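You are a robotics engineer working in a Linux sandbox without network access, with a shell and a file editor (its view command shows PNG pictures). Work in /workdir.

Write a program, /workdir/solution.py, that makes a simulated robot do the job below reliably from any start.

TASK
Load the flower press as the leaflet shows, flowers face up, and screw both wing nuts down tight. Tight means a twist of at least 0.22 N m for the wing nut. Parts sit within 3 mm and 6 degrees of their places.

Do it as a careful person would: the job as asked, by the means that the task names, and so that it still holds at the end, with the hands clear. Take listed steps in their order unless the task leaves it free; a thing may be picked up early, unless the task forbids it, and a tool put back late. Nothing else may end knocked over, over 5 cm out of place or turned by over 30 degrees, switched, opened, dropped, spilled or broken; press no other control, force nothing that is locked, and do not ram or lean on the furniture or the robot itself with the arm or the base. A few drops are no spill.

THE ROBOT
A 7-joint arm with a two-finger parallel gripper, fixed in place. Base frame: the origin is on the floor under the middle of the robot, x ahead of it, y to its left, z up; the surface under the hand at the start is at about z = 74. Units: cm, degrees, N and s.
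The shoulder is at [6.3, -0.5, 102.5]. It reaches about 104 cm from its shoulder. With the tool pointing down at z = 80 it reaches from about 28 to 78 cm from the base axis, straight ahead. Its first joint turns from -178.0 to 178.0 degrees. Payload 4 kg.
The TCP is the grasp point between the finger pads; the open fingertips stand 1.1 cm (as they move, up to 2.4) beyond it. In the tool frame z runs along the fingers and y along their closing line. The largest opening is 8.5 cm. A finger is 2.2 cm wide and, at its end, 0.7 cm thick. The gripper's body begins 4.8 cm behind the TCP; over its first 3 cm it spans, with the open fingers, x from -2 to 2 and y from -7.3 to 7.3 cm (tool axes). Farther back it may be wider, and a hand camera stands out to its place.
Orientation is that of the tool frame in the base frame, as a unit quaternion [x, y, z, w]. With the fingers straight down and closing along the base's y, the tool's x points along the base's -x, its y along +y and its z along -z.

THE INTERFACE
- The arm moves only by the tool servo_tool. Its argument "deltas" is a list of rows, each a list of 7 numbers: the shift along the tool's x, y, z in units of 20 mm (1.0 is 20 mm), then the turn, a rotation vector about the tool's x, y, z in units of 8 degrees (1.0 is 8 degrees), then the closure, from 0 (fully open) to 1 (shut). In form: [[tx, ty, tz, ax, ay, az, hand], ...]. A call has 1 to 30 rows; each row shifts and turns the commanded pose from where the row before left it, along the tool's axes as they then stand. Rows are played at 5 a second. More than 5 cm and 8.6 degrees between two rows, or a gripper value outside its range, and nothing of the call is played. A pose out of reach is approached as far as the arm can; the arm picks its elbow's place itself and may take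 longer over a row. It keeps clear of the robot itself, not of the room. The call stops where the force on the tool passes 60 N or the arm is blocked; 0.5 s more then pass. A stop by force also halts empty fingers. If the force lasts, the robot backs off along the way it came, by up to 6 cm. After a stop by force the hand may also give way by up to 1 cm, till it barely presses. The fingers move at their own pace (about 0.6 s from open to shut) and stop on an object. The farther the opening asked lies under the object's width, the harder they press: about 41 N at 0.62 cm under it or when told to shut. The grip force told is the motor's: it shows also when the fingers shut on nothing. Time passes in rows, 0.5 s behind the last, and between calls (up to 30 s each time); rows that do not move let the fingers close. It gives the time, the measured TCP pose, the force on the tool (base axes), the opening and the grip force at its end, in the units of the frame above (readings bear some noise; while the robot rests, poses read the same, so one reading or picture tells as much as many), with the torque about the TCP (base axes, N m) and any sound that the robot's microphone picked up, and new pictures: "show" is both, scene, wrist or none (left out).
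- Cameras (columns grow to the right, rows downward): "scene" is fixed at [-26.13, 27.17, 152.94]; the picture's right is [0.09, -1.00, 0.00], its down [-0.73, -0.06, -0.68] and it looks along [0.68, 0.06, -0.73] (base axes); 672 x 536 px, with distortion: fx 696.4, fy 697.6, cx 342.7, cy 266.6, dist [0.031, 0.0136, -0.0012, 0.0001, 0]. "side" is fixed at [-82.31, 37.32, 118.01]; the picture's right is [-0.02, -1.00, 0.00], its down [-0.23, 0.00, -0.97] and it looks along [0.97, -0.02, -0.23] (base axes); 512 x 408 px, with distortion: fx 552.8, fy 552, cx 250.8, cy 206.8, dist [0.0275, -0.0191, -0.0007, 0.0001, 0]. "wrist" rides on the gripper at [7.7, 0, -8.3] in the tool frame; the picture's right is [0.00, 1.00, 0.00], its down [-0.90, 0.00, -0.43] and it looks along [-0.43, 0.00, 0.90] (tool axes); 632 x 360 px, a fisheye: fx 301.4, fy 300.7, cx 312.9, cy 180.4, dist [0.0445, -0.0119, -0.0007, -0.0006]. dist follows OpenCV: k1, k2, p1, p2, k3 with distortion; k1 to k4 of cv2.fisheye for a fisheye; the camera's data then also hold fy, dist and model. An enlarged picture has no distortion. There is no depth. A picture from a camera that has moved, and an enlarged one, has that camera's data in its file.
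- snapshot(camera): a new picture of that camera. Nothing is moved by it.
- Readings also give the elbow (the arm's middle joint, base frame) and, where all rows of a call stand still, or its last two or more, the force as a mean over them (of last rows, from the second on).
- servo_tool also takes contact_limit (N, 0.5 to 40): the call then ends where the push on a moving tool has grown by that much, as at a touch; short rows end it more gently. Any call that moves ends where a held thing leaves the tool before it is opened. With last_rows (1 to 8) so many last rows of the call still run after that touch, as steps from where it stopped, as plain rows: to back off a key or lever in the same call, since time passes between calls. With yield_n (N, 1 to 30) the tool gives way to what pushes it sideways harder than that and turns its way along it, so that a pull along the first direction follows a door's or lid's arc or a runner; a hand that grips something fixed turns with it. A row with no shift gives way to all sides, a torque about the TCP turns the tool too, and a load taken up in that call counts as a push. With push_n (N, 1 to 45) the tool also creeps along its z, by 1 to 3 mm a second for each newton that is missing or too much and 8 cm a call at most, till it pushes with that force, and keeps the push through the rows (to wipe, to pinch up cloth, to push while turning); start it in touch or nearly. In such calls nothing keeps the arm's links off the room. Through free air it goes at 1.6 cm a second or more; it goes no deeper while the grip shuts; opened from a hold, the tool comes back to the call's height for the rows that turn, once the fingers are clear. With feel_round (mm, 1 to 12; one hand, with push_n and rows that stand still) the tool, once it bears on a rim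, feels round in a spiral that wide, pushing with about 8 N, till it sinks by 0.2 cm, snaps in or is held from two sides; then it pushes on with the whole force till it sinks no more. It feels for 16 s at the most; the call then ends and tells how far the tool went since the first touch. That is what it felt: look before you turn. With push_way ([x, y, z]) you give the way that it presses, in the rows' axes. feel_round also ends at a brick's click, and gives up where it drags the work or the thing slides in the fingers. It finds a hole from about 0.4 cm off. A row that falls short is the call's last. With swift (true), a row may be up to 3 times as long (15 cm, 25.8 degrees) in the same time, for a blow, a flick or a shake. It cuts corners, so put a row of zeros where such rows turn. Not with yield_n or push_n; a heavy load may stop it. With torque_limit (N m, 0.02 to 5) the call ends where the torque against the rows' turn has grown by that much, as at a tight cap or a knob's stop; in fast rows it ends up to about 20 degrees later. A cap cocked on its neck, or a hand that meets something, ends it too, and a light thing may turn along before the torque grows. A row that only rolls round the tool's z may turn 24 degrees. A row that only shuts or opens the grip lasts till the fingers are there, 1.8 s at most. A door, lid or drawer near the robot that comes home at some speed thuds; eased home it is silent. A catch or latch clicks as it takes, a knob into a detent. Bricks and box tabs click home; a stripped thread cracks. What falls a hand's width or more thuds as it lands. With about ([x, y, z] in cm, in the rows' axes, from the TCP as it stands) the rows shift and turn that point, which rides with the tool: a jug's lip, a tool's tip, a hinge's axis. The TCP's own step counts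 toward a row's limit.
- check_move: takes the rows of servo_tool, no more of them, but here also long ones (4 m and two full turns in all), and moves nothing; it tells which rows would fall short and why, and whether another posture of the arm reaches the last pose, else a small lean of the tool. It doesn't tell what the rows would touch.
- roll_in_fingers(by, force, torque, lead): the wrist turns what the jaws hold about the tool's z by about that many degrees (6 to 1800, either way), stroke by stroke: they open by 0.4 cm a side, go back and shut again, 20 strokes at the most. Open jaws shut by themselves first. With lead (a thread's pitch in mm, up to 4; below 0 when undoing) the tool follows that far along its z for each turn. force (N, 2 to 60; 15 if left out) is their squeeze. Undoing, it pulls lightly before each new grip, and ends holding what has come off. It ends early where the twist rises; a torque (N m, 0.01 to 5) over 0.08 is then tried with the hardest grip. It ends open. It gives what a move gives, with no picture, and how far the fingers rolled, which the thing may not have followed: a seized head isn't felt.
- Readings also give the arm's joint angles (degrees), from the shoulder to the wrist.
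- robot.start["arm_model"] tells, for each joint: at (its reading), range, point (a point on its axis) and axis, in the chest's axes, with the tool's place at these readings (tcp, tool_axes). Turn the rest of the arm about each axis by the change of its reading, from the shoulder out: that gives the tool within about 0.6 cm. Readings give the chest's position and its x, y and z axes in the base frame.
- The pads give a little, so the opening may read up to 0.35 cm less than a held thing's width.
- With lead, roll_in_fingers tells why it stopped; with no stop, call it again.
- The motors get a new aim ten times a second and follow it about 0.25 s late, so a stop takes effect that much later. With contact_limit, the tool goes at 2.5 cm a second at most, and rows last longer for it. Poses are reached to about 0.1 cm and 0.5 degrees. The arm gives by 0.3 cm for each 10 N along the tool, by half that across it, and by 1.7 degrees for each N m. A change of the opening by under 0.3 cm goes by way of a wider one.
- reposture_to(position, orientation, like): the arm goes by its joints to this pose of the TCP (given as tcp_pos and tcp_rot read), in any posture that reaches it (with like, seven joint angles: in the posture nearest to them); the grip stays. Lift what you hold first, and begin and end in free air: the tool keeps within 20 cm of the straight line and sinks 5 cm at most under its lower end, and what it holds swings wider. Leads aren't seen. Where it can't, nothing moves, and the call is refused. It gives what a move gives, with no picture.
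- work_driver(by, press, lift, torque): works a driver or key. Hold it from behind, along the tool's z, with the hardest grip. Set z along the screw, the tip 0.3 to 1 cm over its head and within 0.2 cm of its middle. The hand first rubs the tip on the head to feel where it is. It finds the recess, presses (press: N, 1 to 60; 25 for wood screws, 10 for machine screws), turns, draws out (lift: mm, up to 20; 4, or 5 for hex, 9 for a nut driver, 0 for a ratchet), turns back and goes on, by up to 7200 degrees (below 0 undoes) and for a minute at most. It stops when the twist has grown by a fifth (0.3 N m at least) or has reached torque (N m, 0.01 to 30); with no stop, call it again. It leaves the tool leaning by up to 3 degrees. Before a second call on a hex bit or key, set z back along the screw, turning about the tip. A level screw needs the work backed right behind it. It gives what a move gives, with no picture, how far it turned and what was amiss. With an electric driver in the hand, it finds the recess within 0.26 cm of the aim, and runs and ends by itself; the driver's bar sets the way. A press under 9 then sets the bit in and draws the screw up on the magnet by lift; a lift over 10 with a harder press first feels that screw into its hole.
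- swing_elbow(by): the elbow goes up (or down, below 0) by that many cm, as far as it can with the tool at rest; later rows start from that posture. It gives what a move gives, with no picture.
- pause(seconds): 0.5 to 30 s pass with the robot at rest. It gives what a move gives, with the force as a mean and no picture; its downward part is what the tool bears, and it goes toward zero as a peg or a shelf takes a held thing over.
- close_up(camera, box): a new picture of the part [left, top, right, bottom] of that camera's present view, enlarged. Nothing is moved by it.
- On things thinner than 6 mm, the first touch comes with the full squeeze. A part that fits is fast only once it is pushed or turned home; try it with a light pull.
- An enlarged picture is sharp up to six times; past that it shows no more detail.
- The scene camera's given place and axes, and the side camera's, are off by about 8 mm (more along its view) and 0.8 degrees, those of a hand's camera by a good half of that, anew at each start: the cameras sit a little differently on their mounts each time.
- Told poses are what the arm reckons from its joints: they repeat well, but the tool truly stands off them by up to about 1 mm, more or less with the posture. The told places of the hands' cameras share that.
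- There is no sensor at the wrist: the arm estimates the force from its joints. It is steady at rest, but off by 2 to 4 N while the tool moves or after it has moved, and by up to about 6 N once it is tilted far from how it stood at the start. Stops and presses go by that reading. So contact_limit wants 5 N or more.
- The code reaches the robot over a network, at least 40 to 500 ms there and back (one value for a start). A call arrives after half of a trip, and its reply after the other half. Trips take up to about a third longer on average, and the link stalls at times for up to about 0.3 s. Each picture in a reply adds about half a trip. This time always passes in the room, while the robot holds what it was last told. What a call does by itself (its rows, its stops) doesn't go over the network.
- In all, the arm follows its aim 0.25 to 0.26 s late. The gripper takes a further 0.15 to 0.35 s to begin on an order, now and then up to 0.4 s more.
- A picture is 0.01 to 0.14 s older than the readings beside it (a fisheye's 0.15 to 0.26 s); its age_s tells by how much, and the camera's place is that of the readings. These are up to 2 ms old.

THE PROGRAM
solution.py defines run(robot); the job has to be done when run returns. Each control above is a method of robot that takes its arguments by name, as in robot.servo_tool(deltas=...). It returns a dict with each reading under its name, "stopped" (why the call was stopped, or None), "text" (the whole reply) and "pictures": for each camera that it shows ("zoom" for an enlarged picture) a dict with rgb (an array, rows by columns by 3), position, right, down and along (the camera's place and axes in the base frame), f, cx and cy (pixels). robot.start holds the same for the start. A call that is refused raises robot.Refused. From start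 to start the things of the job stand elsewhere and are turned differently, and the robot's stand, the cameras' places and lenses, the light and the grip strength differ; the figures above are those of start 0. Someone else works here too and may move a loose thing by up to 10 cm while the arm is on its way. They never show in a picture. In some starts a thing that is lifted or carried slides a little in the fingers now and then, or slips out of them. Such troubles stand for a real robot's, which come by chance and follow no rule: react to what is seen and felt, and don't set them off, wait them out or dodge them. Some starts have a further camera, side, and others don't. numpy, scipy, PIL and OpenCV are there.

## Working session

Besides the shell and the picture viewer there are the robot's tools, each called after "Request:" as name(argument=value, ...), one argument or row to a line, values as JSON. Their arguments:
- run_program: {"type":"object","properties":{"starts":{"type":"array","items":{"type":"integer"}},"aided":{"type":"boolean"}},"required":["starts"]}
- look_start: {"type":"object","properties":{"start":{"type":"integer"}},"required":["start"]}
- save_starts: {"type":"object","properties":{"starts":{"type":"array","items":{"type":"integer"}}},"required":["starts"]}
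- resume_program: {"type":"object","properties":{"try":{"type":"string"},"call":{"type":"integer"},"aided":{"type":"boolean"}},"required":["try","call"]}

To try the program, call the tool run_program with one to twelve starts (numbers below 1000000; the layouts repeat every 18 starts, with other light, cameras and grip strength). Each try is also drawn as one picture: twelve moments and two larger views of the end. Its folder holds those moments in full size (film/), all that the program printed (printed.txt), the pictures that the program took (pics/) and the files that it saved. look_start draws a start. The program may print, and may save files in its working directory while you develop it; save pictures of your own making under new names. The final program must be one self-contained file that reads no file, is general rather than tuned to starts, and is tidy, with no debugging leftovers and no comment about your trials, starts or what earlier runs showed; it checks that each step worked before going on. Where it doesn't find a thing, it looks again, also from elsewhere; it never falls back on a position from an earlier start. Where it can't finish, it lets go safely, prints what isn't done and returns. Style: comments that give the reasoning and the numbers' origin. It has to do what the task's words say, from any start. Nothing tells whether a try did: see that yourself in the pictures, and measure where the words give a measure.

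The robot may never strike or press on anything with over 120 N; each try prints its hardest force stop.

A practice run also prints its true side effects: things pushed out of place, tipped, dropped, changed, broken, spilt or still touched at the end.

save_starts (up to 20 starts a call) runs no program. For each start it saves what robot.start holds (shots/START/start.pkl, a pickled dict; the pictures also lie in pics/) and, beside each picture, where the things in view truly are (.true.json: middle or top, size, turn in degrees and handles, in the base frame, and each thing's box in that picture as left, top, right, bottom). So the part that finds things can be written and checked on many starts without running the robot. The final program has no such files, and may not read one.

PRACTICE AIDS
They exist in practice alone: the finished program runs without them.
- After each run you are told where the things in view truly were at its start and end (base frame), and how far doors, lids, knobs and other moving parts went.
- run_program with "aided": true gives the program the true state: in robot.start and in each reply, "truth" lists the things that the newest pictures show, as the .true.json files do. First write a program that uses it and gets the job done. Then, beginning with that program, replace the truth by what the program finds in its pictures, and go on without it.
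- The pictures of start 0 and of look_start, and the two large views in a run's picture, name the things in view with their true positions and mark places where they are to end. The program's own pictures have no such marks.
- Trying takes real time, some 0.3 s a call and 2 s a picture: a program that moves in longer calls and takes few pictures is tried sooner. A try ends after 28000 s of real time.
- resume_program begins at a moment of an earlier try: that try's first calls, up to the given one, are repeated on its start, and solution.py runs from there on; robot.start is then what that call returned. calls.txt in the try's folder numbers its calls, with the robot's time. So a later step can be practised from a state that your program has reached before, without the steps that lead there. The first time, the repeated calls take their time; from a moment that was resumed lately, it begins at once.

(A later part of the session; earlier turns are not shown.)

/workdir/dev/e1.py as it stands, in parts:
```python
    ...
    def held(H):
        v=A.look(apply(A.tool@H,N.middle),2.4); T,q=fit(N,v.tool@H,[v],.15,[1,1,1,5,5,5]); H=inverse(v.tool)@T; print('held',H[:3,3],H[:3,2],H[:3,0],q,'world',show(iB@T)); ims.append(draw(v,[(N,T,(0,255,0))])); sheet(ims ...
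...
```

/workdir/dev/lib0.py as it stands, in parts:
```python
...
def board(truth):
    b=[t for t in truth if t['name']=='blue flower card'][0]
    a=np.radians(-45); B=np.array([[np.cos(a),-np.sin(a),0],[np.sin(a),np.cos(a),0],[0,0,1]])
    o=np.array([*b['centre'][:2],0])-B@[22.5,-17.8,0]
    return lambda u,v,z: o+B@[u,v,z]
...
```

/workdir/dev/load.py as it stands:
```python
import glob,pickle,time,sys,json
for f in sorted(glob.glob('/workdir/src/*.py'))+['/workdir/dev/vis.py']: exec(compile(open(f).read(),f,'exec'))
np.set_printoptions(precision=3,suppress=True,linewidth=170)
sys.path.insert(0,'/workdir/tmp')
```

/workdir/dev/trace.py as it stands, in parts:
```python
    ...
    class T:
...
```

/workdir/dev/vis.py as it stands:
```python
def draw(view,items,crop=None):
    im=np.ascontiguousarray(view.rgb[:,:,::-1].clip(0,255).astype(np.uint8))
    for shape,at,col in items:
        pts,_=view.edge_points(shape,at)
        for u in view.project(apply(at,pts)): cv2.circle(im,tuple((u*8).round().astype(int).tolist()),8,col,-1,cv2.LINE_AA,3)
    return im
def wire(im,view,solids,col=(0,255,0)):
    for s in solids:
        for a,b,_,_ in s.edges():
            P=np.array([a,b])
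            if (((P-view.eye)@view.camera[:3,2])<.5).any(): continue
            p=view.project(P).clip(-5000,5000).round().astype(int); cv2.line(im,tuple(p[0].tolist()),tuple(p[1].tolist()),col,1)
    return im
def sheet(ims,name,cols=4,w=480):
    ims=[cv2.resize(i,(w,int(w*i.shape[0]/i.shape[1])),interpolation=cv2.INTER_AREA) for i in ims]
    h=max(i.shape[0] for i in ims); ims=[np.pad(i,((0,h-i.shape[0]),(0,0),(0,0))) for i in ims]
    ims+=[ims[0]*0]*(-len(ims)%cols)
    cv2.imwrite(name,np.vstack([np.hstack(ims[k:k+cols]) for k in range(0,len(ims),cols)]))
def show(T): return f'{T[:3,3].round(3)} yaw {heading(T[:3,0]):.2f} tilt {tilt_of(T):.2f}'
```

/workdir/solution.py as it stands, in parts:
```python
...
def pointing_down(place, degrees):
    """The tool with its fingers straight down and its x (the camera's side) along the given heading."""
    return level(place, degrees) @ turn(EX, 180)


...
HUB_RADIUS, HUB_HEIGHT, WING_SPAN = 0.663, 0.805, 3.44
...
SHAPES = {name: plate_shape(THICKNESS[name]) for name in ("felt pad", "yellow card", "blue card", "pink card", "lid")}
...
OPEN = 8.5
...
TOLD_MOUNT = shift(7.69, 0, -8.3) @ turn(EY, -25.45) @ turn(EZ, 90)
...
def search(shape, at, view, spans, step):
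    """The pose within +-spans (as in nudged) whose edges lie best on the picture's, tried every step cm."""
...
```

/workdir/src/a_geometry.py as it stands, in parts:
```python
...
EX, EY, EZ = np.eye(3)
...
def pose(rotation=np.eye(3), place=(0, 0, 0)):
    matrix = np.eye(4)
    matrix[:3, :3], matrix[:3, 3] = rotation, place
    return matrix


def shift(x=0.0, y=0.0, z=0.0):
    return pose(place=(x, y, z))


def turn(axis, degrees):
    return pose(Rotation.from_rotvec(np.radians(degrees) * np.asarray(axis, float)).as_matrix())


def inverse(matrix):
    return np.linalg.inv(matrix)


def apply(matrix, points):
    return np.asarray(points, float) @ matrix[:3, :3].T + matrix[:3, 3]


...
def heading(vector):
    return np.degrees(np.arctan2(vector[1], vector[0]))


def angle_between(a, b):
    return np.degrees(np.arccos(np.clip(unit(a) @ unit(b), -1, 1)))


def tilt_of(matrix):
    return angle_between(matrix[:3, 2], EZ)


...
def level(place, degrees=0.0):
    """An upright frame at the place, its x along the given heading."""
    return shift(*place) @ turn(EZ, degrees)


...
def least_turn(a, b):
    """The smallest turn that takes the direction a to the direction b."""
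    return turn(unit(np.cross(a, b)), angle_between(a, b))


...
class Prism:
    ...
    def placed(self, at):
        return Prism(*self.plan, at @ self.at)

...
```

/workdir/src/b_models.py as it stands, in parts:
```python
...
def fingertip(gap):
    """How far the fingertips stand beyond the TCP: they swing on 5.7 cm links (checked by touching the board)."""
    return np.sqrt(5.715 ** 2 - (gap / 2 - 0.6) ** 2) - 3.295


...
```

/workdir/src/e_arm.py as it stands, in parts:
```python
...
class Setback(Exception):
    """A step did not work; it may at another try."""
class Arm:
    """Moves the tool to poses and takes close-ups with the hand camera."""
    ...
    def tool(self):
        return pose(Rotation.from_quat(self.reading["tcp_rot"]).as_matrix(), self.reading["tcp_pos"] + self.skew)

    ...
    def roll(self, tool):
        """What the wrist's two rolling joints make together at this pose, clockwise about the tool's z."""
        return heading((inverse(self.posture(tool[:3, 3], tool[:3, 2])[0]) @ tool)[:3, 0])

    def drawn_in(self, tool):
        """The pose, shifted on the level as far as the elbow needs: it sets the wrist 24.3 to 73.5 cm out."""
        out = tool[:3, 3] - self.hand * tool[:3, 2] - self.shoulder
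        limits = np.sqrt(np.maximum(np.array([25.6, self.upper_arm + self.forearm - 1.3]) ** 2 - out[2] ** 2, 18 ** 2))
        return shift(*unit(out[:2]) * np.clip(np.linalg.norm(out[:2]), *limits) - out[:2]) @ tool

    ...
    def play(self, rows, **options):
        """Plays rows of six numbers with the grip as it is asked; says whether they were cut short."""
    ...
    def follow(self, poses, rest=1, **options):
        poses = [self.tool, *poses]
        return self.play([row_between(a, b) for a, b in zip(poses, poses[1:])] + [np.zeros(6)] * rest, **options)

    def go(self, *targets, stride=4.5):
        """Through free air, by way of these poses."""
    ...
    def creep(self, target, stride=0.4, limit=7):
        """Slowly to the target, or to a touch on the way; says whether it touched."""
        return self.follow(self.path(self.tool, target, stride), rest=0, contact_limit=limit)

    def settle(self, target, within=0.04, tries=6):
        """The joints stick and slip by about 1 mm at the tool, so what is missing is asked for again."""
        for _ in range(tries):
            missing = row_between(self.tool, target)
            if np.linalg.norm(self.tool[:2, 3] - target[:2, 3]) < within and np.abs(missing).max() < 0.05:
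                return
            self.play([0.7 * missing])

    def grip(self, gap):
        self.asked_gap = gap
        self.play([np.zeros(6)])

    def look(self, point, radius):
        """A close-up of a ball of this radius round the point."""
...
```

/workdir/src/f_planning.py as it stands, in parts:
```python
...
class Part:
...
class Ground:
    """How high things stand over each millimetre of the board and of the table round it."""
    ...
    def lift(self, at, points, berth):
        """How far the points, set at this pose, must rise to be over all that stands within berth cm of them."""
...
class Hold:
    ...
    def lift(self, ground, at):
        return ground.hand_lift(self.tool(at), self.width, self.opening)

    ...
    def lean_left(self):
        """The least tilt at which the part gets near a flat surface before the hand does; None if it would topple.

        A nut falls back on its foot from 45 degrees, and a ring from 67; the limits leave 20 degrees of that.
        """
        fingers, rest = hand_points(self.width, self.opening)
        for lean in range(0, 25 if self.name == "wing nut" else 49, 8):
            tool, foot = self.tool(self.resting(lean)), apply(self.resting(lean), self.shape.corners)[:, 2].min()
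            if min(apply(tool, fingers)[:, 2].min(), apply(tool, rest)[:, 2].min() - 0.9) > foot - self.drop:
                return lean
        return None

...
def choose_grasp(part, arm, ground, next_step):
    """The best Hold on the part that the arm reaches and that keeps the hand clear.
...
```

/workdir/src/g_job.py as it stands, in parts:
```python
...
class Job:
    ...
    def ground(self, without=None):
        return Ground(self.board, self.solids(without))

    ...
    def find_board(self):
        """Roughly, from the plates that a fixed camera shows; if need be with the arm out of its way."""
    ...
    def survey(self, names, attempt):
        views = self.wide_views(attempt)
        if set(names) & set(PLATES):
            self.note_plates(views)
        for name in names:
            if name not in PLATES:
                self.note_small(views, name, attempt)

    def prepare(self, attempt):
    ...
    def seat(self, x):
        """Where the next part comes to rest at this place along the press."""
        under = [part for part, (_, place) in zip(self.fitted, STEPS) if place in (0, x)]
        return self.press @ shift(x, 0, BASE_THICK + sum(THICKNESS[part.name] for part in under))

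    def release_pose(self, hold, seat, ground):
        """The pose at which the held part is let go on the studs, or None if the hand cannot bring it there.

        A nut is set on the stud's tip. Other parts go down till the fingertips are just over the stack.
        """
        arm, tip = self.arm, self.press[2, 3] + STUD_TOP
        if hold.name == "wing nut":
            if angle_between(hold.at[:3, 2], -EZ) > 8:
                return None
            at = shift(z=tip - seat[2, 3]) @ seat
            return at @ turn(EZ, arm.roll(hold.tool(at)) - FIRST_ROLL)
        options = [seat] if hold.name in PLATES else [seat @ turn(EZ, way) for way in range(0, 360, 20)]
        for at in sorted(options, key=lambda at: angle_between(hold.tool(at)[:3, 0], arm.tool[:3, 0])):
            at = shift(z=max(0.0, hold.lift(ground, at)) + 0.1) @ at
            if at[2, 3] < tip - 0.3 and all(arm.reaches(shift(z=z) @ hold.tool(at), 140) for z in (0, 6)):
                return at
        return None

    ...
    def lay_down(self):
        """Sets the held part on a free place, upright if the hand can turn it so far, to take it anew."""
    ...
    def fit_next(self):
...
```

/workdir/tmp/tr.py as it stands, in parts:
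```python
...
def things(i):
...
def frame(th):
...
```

```bash
cd /workdir; cat > dev/t5.py <<'E'
exec(open('/workdir/dev/load.py').read())
import tr
class Fake:
    def __init__(s,d): s.start=d
def settool(A,T):
    A.reading=dict(A.reading,tcp_pos=T[:3,3],tcp_rot=Rotation.from_matrix(T[:3,:3]).as_quat())
NM={'yellow flower card':'yellow card','blue flower card':'blue card','pink flower card':'pink card','press lid':'lid','rubber buffer':'buffer'}
def mk(i):
    d=pickle.load(open(f'shots/{i}/start.pkl','rb')); J=Job(Fake(d)); th=tr.things(i); o,a,R=tr.frame(th)
    J.board=J.press=level((*o,75.2),-45)
    for t in (th.values() if isinstance(th,dict) else th):
        n=NM.get(t['name'],t['name'])
        if n not in SHAPES: continue
        Rm=turn(EZ,t['yaw'])
        if t['tilt']:
            c=[Rm@turn(ax,s*t['tilt']) for s in (1,-1) for ax in ([EX] if t['tilt']>80 else [EY])]
            Rm=min(c,key=lambda m:m[:3,2]@J.board[:3,1])
        at=shift(*t['centre'])@Rm@shift(*-SHAPES[n].middle)
        g=Ground(J.board,[s.placed(J.board) for s in BOARD]).lift(at,SHAPES[n].corners,0)
        if n=='washer': at[2,3]=76.1
        elif abs(g)<.3: at=shift(z=g)@at
        J.loose.append(Part(n,at))
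    return J
class Stop(Exception): pass
def sim(J,verbose):
    A=J.arm; iB=inverse(J.board)
    J.travel=lambda T: settool(A,T); A.grip=lambda g:None; A.creep=lambda T,**k: settool(A,T); A.settle=lambda T:settool(A,T); A.go=lambda *T,**k:settool(A,T[-1])
    for name,x in STEPS:
        parts=[p for p in J.loose if p.name==name]
        if not parts: J.fitted.append(Part(name,J.seat(x))); continue
        part=parts[0]
        for k in range(4):
            t0=time.time(); ground=J.ground(without=part); seat=J.seat(x)
            def nxt(h):
                if J.release_pose(h,seat,ground) is not None: return 0
                l=h.lean_left(); return 6 if l is None else 1.5+l/16
            try: h,T=choose_grasp(part,A,ground,nxt)
            except Setback as e: print('  FAIL',e); break
            settool(A,T); n=nxt(h); lean=angle_between(T[:3,2],-EZ)
            m=apply(h.at,part.shape.middle)
            if verbose or n or lean>1 or abs(m[0])>.01:
                print(f'  {name} at {apply(iB,part.middle)[:2].round(1)} tilt {tilt_of(part.at):.0f}: w {h.width:.1f} open {h.opening-h.width:.1f} lean {lean:.0f} rel {angle_between(h.at[:3,2],-EZ):.0f} x {m[0]:.2f} deep {fingertip(h.width)-m[2]:.2f} head {heading((iB@T)[:3,0]):.0f} roll {A.roll(T):.0f} next {n:.1f} {time.time()-t0:.1f}s')
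            J.loose.remove(part)
            if n==0: break
            J.held=h; t0=time.time()
            try: part=J.lay_down()
            except Setback as e: print('  FAIL',e); break
            print(f'      laid at {apply(iB,part.middle).round(1)} tilt {tilt_of(part.at):.0f} tool lean {angle_between(A.tool[:3,2],-EZ):.0f} {time.time()-t0:.1f}s')
            if h.lean_left() is not None:
                part.at=least_turn(part.at[:3,2],EZ)@pose(part.at[:3,:3]); part.at[:3,3]=[*(A.tool@h.at)[:2,3],75.2]
            J.loose.append(part)
        J.held=None; J.fitted.append(Part(name,J.seat(x)))
for i in map(int,sys.argv[1:]):
    print('==',i); sim(mk(i),len(sys.argv)==2)
E
python3 dev/t5.py 0
```

```text
== 0Traceback (most recent call last):
  File "/workdir/dev/t5.py", line 54, in <module>
    print('==',i); sim(mk(i),len(sys.argv)==2)
                   ~~~^^^^^^^^^^^^^^^^^^^^^^^^
  File "/workdir/dev/t5.py", line 37, in sim
    try: h,T=choose_grasp(part,A,ground,nxt)
             ~~~~~~~~~~~~^^^^^^^^^^^^^^^^^^^
  File "/workdir/src/f_planning.py", line 127, in choose_grasp
    for attitude in attitudes(part, closing):
                    ~~~~~~~~~^^^^^^^^^^^^^^^
  File "/workdir/src/f_planning.py", line 116, in attitudes
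    for z in [square] * (square @ down > 0.4) + [apply(turn(y, lean), down) for lean in range(-56, 57, 7)]:
             ~~~~~~~~~^~~~~~~~~~~~~~~~~~~~~~~
TypeError: can't multiply sequence by non-int of type 'numpy.bool'
```

```bash
cd /workdir; python3 - <<'E'
p='/workdir/src/f_planning.py'; s=open(p).read()
s=s.replace('''            for z in [square] * (square @ down > 0.4) + [apply(turn(y, lean), down) for lean in range(-56, 57, 7)]:
                yield pose(np.column_stack([np.cross(y, z), y, z]))''','''            for z in [square] + [apply(turn(y, lean), down) for lean in range(-56, 57, 7)]:
                if z @ down > 0.4:
                    yield pose(np.column_stack([np.cross(y, z), y, z]))''')
open(p,'w').write(s)
E
python3 dev/t5.py 0
```

```text
== 0
  felt pad at [-22.5 -17.8] tilt 0: w 5.0 open 1.1 lean 0 rel 0 x 0.00 deep 0.60 head -180 roll -62 next 0.0 0.6s
  yellow card at [22.5 -9.7] tilt 0: w 5.0 open 1.1 lean 0 rel 0 x -0.00 deep 0.55 head -180 roll -120 next 0.0 0.6s
  felt pad at [-22.5  -9.7] tilt 0: w 5.0 open 1.1 lean 0 rel 0 x -0.00 deep 0.60 head -180 roll -66 next 0.0 0.6s
  blue card at [ 22.5 -17.8] tilt 0: w 5.0 open 1.1 lean 0 rel 0 x -0.00 deep 0.55 head -180 roll -126 next 0.0 0.6s
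  felt pad at [-22.5  -1.8] tilt 0: w 5.0 open 1.1 lean 0 rel 0 x -0.00 deep 0.60 head -180 roll -70 next 0.0 0.6s
  pink card at [22.6 -1.7] tilt 0: w 5.0 open 1.1 lean 0 rel 0 x 0.00 deep 0.55 head -180 roll -116 next 0.0 0.6s
  felt pad at [-22.5   6.2] tilt 0: w 5.0 open 1.1 lean 0 rel 0 x -0.00 deep 0.60 head -180 roll -72 next 0.0 0.6s
  lid at [22.5  6.2] tilt 0: w 5.0 open 1.1 lean 0 rel 0 x -0.00 deep 0.90 head -180 roll -113 next 0.0 0.5s
  buffer at [ -9.  -22.7] tilt 90: w 1.9 open 1.1 lean 17 rel 83 x 0.35 deep 0.25 head 83 roll 5 next 0.0 0.3s
  buffer at [11.  -7.3] tilt 0: w 1.9 open 1.1 lean 0 rel 0 x -0.00 deep 0.30 head 86 roll -13 next 0.0 0.4s
  washer at [-2.8 -9.5] tilt 0: w 1.9 open 1.1 lean 0 rel 0 x 0.00 deep 0.35 head 90 roll -1 next 0.0 0.3s
  washer at [ 2.8 -9.5] tilt 0: w 1.9 open 1.1 lean 0 rel 0 x 0.00 deep 0.35 head 90 roll -8 next 0.0 0.3s
  wing nut at [-11.2  -5.3] tilt 0: w 1.3 open 1.1 lean 0 rel 0 x -0.00 deep 0.76 head 39 roll 60 next 0.0 0.2s
  wing nut at [  7.3 -21. ] tilt 0: w 1.3 open 1.1 lean 0 rel 0 x 0.00 deep 0.76 head 1 roll 71 next 0.0 0.1s
```

```bash
cd /workdir; python3 - <<'E'
p='/workdir/src/g_job.py'; s=open(p).read()
s=s.replace('''        if hold.name == "wing nut":
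            if angle_between(hold.at[:3, 2], -EZ) > 8:
                return None
''','''        if angle_between(hold.at[:3, 2], -EZ) > (8 if hold.name == "wing nut" else 45 if hold.name in PLATES else 30):
            return None
        if hold.name == "wing nut":
''')
open(p,'w').write(s)
E
(python3 dev/t5.py 0 1 2 3 4 5 6 7 8 > tmp/a.txt 2>&1 &  python3 dev/t5.py 9 10 11 12 13 14 15 16 17 > tmp/b.txt 2>&1; wait); cat tmp/a.txt tmp/b.txt
```

```text
== 0
  buffer at [ -9.  -22.7] tilt 90: w 1.9 open 1.1 lean 17 rel 83 x 0.35 deep 0.25 head 83 roll 5 next 3.0 1.5s
      laid at [  0.1 -11.9   1.4] tilt 24 tool lean 59 0.8s
== 1
  lid at [22.5  6.2] tilt 0: w 5.0 open 1.1 lean 7 rel 7 x 0.00 deep 0.90 head 180 roll -117 next 0.0 0.6s
  buffer at [2.7 7.4] tilt 0: w 1.9 open 1.1 lean 7 rel 7 x -0.00 deep 0.20 head 109 roll -28 next 0.0 0.8s
== 2
  felt pad at [-22.5   6.2] tilt 0: w 5.0 open 1.1 lean 14 rel 14 x -0.00 deep 0.60 head 180 roll -65 next 0.0 0.6s
  lid at [22.4  6.2] tilt 0: w 5.0 open 1.1 lean 7 rel 7 x 0.00 deep 0.90 head 180 roll -109 next 0.0 0.4s
== 3
  buffer at [  6.5 -22.5] tilt 0: w 1.9 open 1.1 lean 0 rel 0 x 0.70 deep 0.30 head 99 roll -9 next 0.0 0.9s
  wing nut at [  0.2 -23. ] tilt 0: w 3.4 open 1.1 lean 7 rel 7 x -0.05 deep -0.28 head 118 roll -20 next 0.0 0.9s
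  wing nut at [ -6.5 -22.7] tilt 26: w 3.4 open 1.1 lean 26 rel 0 x -0.00 deep -0.13 head 160 roll -32 next 0.0 0.5s
== 4
== 5
  lid at [22.6  6.2] tilt 0: w 5.0 open 1.1 lean 14 rel 14 x 0.00 deep 0.90 head 180 roll -123 next 0.0 0.9s
== 6
== 7
  lid at [22.5  6.2] tilt 0: w 5.0 open 1.1 lean 7 rel 7 x 0.00 deep 0.90 head 180 roll -117 next 0.0 0.6s
  wing nut at [ 15.5 -23. ] tilt 0: w 3.4 open 1.1 lean 0 rel 0 x 0.70 deep 0.37 head 104 roll -48 next 0.0 0.7s
== 8
== 9
  felt pad at [-22.4   6.2] tilt 0: w 5.0 open 1.1 lean 21 rel 21 x 1.40 deep 0.06 head 180 roll -61 next 0.0 0.3s
  buffer at [9.  8.6] tilt 0: w 1.9 open 1.1 lean 7 rel 7 x 0.00 deep 0.20 head 143 roll -53 next 0.0 0.5s
  wing nut at [-9.2  7.4] tilt 0: w 3.4 open 1.1 lean 7 rel 7 x -0.05 deep 0.37 head 109 roll -6 next 0.0 0.2s
== 10
  felt pad at [-22.4   6.2] tilt 0: w 5.0 open 1.1 lean 21 rel 21 x -0.00 deep 0.60 head 180 roll -59 next 0.0 0.6s
  wing nut at [ -6.5 -23.3] tilt 117: w 3.4 open 1.1 lean 0 rel 117 x 0.74 deep 0.50 head 68 roll 41 next 6.0 1.1s
      laid at [  0.8 -14.    0.6] tilt 117 tool lean 0 0.6s
  wing nut at [  0.8 -14. ] tilt 117: w 3.4 open 1.1 lean 28 rel 89 x 0.27 deep 0.19 head -0 roll 89 next 3.0 1.1s
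      laid at [ -0.2 -11.7   1.3] tilt 24 tool lean 65 0.6s
== 11
  wing nut at [ -4.8 -22.7] tilt 32: w 1.3 open 1.1 lean 0 rel 32 x 0.08 deep 0.69 head 90 roll -18 next 1.5 0.5s
      laid at [  0.  -14.    1.1] tilt 0 tool lean 32 0.9s
== 12
  buffer at [-28.1  14.2] tilt 0: w 1.9 open 1.1 lean 7 rel 7 x -0.00 deep 0.20 head 167 roll -51 next 0.0 0.4s
  buffer at [24.1 14.7] tilt 0: w 1.9 open 1.1 lean 14 rel 14 x -0.00 deep 0.10 head -27 roll 104 next 0.0 1.1s
  wing nut at [3.3 6.5] tilt 0: w 3.4 open 1.1 lean 21 rel 21 x 0.19 deep 0.04 head -52 roll 137 next 1.5 1.6s
      laid at [ -0. -12.   1.] tilt 0 tool lean 21 0.7s
== 13
  felt pad at [-22.5   6.2] tilt 0: w 5.0 open 1.1 lean 7 rel 7 x 0.00 deep 0.60 head 180 roll -72 next 0.0 0.5s
  lid at [22.5  6.2] tilt 0: w 5.0 open 1.1 lean 21 rel 21 x 0.00 deep 0.90 head 180 roll -118 next 0.0 0.5s
  buffer at [24.7 13.7] tilt 0: w 1.9 open 1.1 lean 28 rel 28 x -0.70 deep 0.20 head 103 roll -28 next 0.0 0.7s
  wing nut at [-1.4  8.5] tilt 0: w 1.3 open 1.1 lean 7 rel 7 x 0.41 deep 0.71 head 108 roll -19 next 0.0 0.3s
  wing nut at [  5.8 -22.9] tilt 15: w 3.4 open 1.1 lean 15 rel 0 x 0.00 deep 0.26 head 157 roll -77 next 0.0 0.3s
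== 14
== 15
== 16
== 17
  lid at [22.5  6.2] tilt 0: w 5.0 open 1.1 lean 28 rel 28 x -0.00 deep 0.85 head -0 roll 56 next 0.0 0.4s
  buffer at [10.3  6.4] tilt 0: w 1.9 open 1.1 lean 7 rel 7 x -0.00 deep 0.20 head 55 roll 20 next 0.0 0.6s
```

```bash
cd /workdir; python3 - <<'E'
p='/workdir/src/f_planning.py'; s=open(p).read()
s=s.replace('''            if min(apply(tool, fingers)[:, 2].min(), apply(tool, rest)[:, 2].min() - 0.9) > foot - self.drop:
                return lean''','''            lowest = min(apply(tool, fingers)[:, 2].min(), apply(tool, rest)[:, 2].min() - 0.9)
            if lowest > foot - self.drop and angle_between(tool[:3, 2], -EZ) < 56:
                return lean''')
open(p,'w').write(s)
p='/workdir/src/e_arm.py'; s=open(p).read()
s=s.replace('''    def grip(self, gap):''','''    def roll_by(self, degrees, step=22.5, **options):
        """Turns the tool about its own z, clockwise; says whether that was cut short."""
        count = int(np.ceil(abs(degrees) / step + 1e-9))
        return self.play([[0, 0, 0, 0, 0, degrees / count / 8]] * count, **options)

    def grip(self, gap):''')
open(p,'w').write(s)
E
cat > src/h_nuts.py <<'E'

    # ------------------------------------------------------------ the wing nuts

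    def find_nut(self, x, guess):
        """The pose of the nut that sits on this stud, near the guess."""
        shape = SHAPES["wing nut"]
        view = self.arm.look(apply(guess, shape.middle), 3)
        at = self.press @ shift(x, 0, guess[2, 3] - self.press[2, 3])
        at = at @ turn(EZ, heading(guess[:3, 0] @ at[:3, :3]))
        at = search(shape, at, view, [0, 0, 0.4, 0, 0, 30], 0.06)
        at, share = fit(shape, at, [view], 0.12, [0.05, 0.05, 1, 5, 5, 20])
        if share < 0.45 or tilt_of(at) > 6:
            raise Setback("the wing nut does not sit square on its stud")
        return at

    def grip_wings(self, x, at):
        """Takes the nut by its wings' tips with the wrist rolled back; returns how far it can then turn."""
        arm = self.arm
        place = apply(self.press, (x, 0, 0)) * (1, 1, 0) + (at[2, 3] + 0.55 + fingertip(WING_SPAN)) * EZ
        tool = pointing_down(place, heading(at[:3, 0]) + 90)
        if not -150 <= arm.roll(tool) < 30:
            tool = tool @ turn(EZ, 180)
        arm.roll_by(arm.roll(tool) - arm.roll(arm.tool))
        arm.go(tool, stride=1)
        arm.settle(tool)
        arm.grip(WING_SPAN - 0.7)
        return inverse(arm.tool) @ at

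    def screw_down(self, x):
        arm, axis = self.arm, self.press @ shift(x)
        arm.creep(shift(z=-0.45) @ arm.tool, stride=0.15, limit=5)
        start = inverse(axis) @ arm.tool
        arm.follow([axis @ turn(EZ, -angle) @ start for angle in np.arange(8, 305, 8)], rest=0, push_n=6)
        at, self.held = arm.tool @ self.held.at, None
        arm.grip(WING_SPAN + 1.1)
        for stroke in range(24):
            if stroke % 3 == 0:
                at = self.find_nut(x, at)
                print("NUT", stroke, show(inverse(self.press) @ at))
            in_hand = self.grip_wings(x, at)
            snug = arm.roll_by(90 - arm.roll(arm.tool), torque_limit=0.15)
            arm.play([np.zeros(6)] * 3)
            at = shift(z=-0.05) @ arm.tool @ in_hand
            arm.grip(WING_SPAN + 1.1)
            if snug:
                break
        at = self.find_nut(x, at)
        print("NUT end", stroke, show(inverse(self.press) @ at))
        self.fitted.append(Part("wing nut", at))
        arm.go(shift(z=4) @ arm.tool)

    # ------------------------------------------------------------ the whole

    def recover(self, attempt):
        """After a setback: frees the hand and finds the loose parts anew."""
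        arm = self.arm
        if self.held and arm.reading["grip_force"] > 2:
            self.lay_down()
        self.held = None
        arm.grip(max(arm.gap, min(arm.gap + 1.2, OPEN)))
        arm.go(arm.drawn_in(shift(z=3) @ arm.tool), stride=1.5)
        self.survey([STEPS[len(self.fitted)][0]], attempt)

    def do_all(self):
        self.find_board()
        for attempt in range(3):
            try:
                self.prepare(attempt)
                break
            except Setback as trouble:
                print(f"Looking again: {trouble}.")
        attempt = 0
        while len(self.fitted) < len(STEPS):
            try:
                if attempt:
                    self.recover(attempt - 1)
                self.fit_next()
                attempt = 0
            except Setback as trouble:
                attempt += 1
                if attempt == TRIES:
                    raise
                print(f"Trying again: {trouble}.")


def run(robot):
    job = Job(robot)
    try:
        job.do_all()
    except Setback as trouble:
        print(f"Stopped: {trouble}.")
E
cat > dev/trace.py <<'E'
# dev only: log every call and save every view
import pickle as _pk, os as _os, time as _tm, builtins as _bi, traceback as _tb
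np.set_printoptions(precision=3,suppress=True,linewidth=170)
_n=[0]; _f=[None]; _job=[None]
def log(*a):
    if _f[0] is None: _f[0]=open('trace.txt','w')
    _bi.print(*a,file=_f[0],flush=True)
def print(*a): _bi.print(f'#{_n[0]}',*a,flush=True); log('PRINT',*a)
def rel(T):
    J=_job[0]; return show(inverse(J.board)@T) if J is not None and J.board is not None else show(T)
def _trace(robot):
    class T:
        def __getattr__(s,k):
            f=getattr(robot,k)
            if not callable(f) or k=='Refused': return f
            def g(**kw):
                r=f(**kw); _n[0]+=1
                if 'tcp_pos' in r:
                    d=kw.get('deltas'); o={a:b for a,b in kw.items() if a!='deltas'}
                    log(f"   #{_n[0]} t{r['clock']} {sys._getframe(2).f_code.co_name} n={len(d) if d else ''} {o or ''} p{r['tcp_pos']} F{r['contact_force']} T{r['torque']} gap {r['finger_gap']} {r['grip_force']} j{[round(j) for j in r['joint angles'][2:]]} {r['stopped'] or ''}", [l for l in r['text'].split('\n') if l.split(':')[0] not in ('clock','tcp_pos','tcp_rot','contact_force','torque','finger_gap','grip_force','joint angles','elbow','chest position','chest axes') and not l.startswith(('joints allow','stopped'))] or '')
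                return r
            return g
    return T()
import sys
_look=Arm.look
def _l(self,p,r):
    v=_look(self,p,r); v.n=v.picture['n']=_n[0]; _os.makedirs('views',exist_ok=True)
    _pk.dump(dict(rgb=v.picture['rgb'],white=self.white,f=v.f,cx=v.centre[0],cy=v.centre[1],camera=v.camera,tool=v.tool,gap=self.gap,point=p),open(f'views/{_n[0]:04d}.pkl','wb'))
    log(f'   #{_n[0]} look r={r}')
    return v
Arm.look=_l
_fit=fit; _k=[0]
def fit(shape,at,views,reach,spread):
    T,q=_fit(shape,at,views,reach,spread); who=sys._getframe(1).f_code.co_name
    if who=='<listcomp>': who=sys._getframe(2).f_code.co_name
    if who!='sight_plates':
        name=([k for k,v in SHAPES.items() if v is shape]+['other'])[0]; d=inverse(at)@T; _k[0]+=1
        log(f'FIT {_k[0]} {who} {name} share {q:.2f} at {rel(T)} moved {T[:3,3]-at[:3,3]} {np.degrees(Rotation.from_matrix(d[:3,:3]).as_rotvec()).round(1)}')
        _os.makedirs('fits',exist_ok=True); cv2.imwrite(f'fits/{_k[0]:03d}_{_n[0]}_{who}.jpg',draw(views[0],[(shape,T,(0,255,0))]))
    return T,q
def _wrap(name):
    f=getattr(Job,name)
    def g(self,*a,**k):
        _job[0]=self; log(f'>> {name}',*[x for x in a if isinstance(x,(str,int,float))],f'cpu {_tm.process_time():.0f}')
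        if name=='fit_next':
            A=self.arm; _pk.dump(dict(board=self.board,press=self.press,loose=[(p.name,p.at) for p in self.loose],fitted=[(p.name,p.at) for p in self.fitted],mount=A.mount,white=A.white,skew=A.skew,asked=A.asked_gap),open(f'state_{_n[0]}.pkl','wb'))
        try: return f(self,*a,**k)
        except Setback as e: log(f'!! {name}: {e}'); raise
    setattr(Job,name,g)
for _m in ('find_board','calibrate','note_plates','inspect','survey','find_studs','take','thread_on','lay_down','check_seated','fit_next','screw_down','recover'): _wrap(_m)
_cg=choose_grasp
def choose_grasp(part,arm,ground,nxt):
    h,T=_cg(part,arm,ground,nxt); log(f'GRASP {part.name} w {h.width:.2f} open {h.opening:.2f} tool {rel(T)} roll {arm.roll(T):.0f} in hand {show(h.at)} next {nxt(h):.1f}'); return h,T
_sm=solve_mount
def solve_mount(s):
    m,e=_sm(s); log('MOUNT',[len(x) for x in s],m[:3,3],np.degrees(Rotation.from_matrix((inverse(TOLD_MOUNT)@m)[:3,:3]).as_rotvec()),e); return m,e
def restore(job,f):
    d=_pk.load(open(f,'rb')); A=job.arm; job.board,job.press=d['board'],d['press']; A.mount,A.white,A.skew,A.asked_gap=d['mount'],d['white'],d['skew'],d['asked']
    job.loose=[Part(*p) for p in d['loose']]; job.fitted=[Part(*p) for p in d['fitted']]; _job[0]=job
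_run=run
def run(robot):
    try: _run(_trace(robot))
    except Exception: log(_tb.format_exc()); raise
    finally: print(f'end cpu {_tm.process_time():.0f}')
E
cat > dev/exp.sh <<'E'
#!/bin/bash
# experiment: all sources + tracing + the given script
cd /workdir; cat src/*.py dev/vis.py dev/trace.py $1 > solution.py; python3 -m py_compile solution.py
E
dev/exp.sh
```

```text
(no output)
```

Request:
run_program(
  starts=[4],
)

```text
start 4: the program ran to its end; ended at 693 s after 443 calls; force stops 0; side effects: none; picture: runs/007_start4/film.png
truly, at the start (base frame, cm): felt pad middle [17.8, 39.0, 76.2], turned -45.0 degrees; yellow flower card middle [55.3, 12.9, 76.1], turned -45.0 degrees; felt pad middle [23.5, 44.7, 76.2], turned -45.0 degrees; blue flower card middle [49.6, 7.2, 76.1], turned -45.0 degrees; felt pad middle [29.1, 50.3, 76.2], turned -45.0 degrees; pink flower card middle [61.0, 18.5, 76.1], turned -45.0 degrees; felt pad middle [34.8, 56.0, 76.2], turned -45.0 degrees; press lid middle [66.6, 24.2, 76.5], turned -45.0 degrees; rubber buffer middle [57.4, 36.6, 75.6], turned -126.0 degrees; washer middle [37.6, 31.0, 76.2], turned 135.0 degrees; rubber buffer middle [52.5, 37.5, 75.6], turned 160.0 degrees; washer middle [41.6, 27.0, 76.2], turned 135.0 degrees; wing nut middle [34.9, 40.6, 76.1], turned -51.0 degrees; wing nut middle [25.6, 27.2, 76.1], turned 89.0 degrees
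truly, at the end (base frame, cm): felt pad middle [46.3, 35.7, 78.8], turned -45.0 degrees; yellow flower card middle [46.2, 35.6, 77.1], turned -45.0 degrees; felt pad middle [46.2, 35.6, 78.1], turned -45.0 degrees; blue flower card middle [46.2, 35.6, 77.8], turned -45.0 degrees; felt pad middle [46.2, 35.7, 76.8], turned -45.0 degrees; pink flower card middle [46.2, 35.6, 78.5], turned -45.0 degrees; felt pad middle [46.3, 35.7, 77.5], turned -45.0 degrees; press lid middle [46.3, 35.6, 79.5], turned -45.0 degrees; rubber buffer middle [51.1, 31.8, 80.9], turned -75.0 degrees; washer middle [37.6, 31.0, 76.2], turned 135.0 degrees; rubber buffer middle [42.1, 39.9, 80.4], turned 158.0 degrees; washer middle [41.6, 27.0, 76.2], turned 135.0 degrees; wing nut middle [34.9, 40.6, 76.1], turned -51.0 degrees; wing nut middle [25.6, 27.2, 76.1], turned 89.0 degrees; press base middle [46.3, 35.7, 78.5], turned -45.0 degrees; press board middle [49.9, 39.2, 75.1], turned -45.0 degrees
#210 Trying again: the lid is no longer where it was.
#267 Trying again: the buffer is no longer where it was.
#314 Trying again: the buffer does not show in the hand.
#339 Trying again: no buffer is in sight.
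#364 Trying again: no buffer is in sight.
#393 Trying again: no buffer is in sight.
#418 Trying again: no buffer is in sight.
#443 Stopped: no buffer is in sight.
#443 end cpu 114
```

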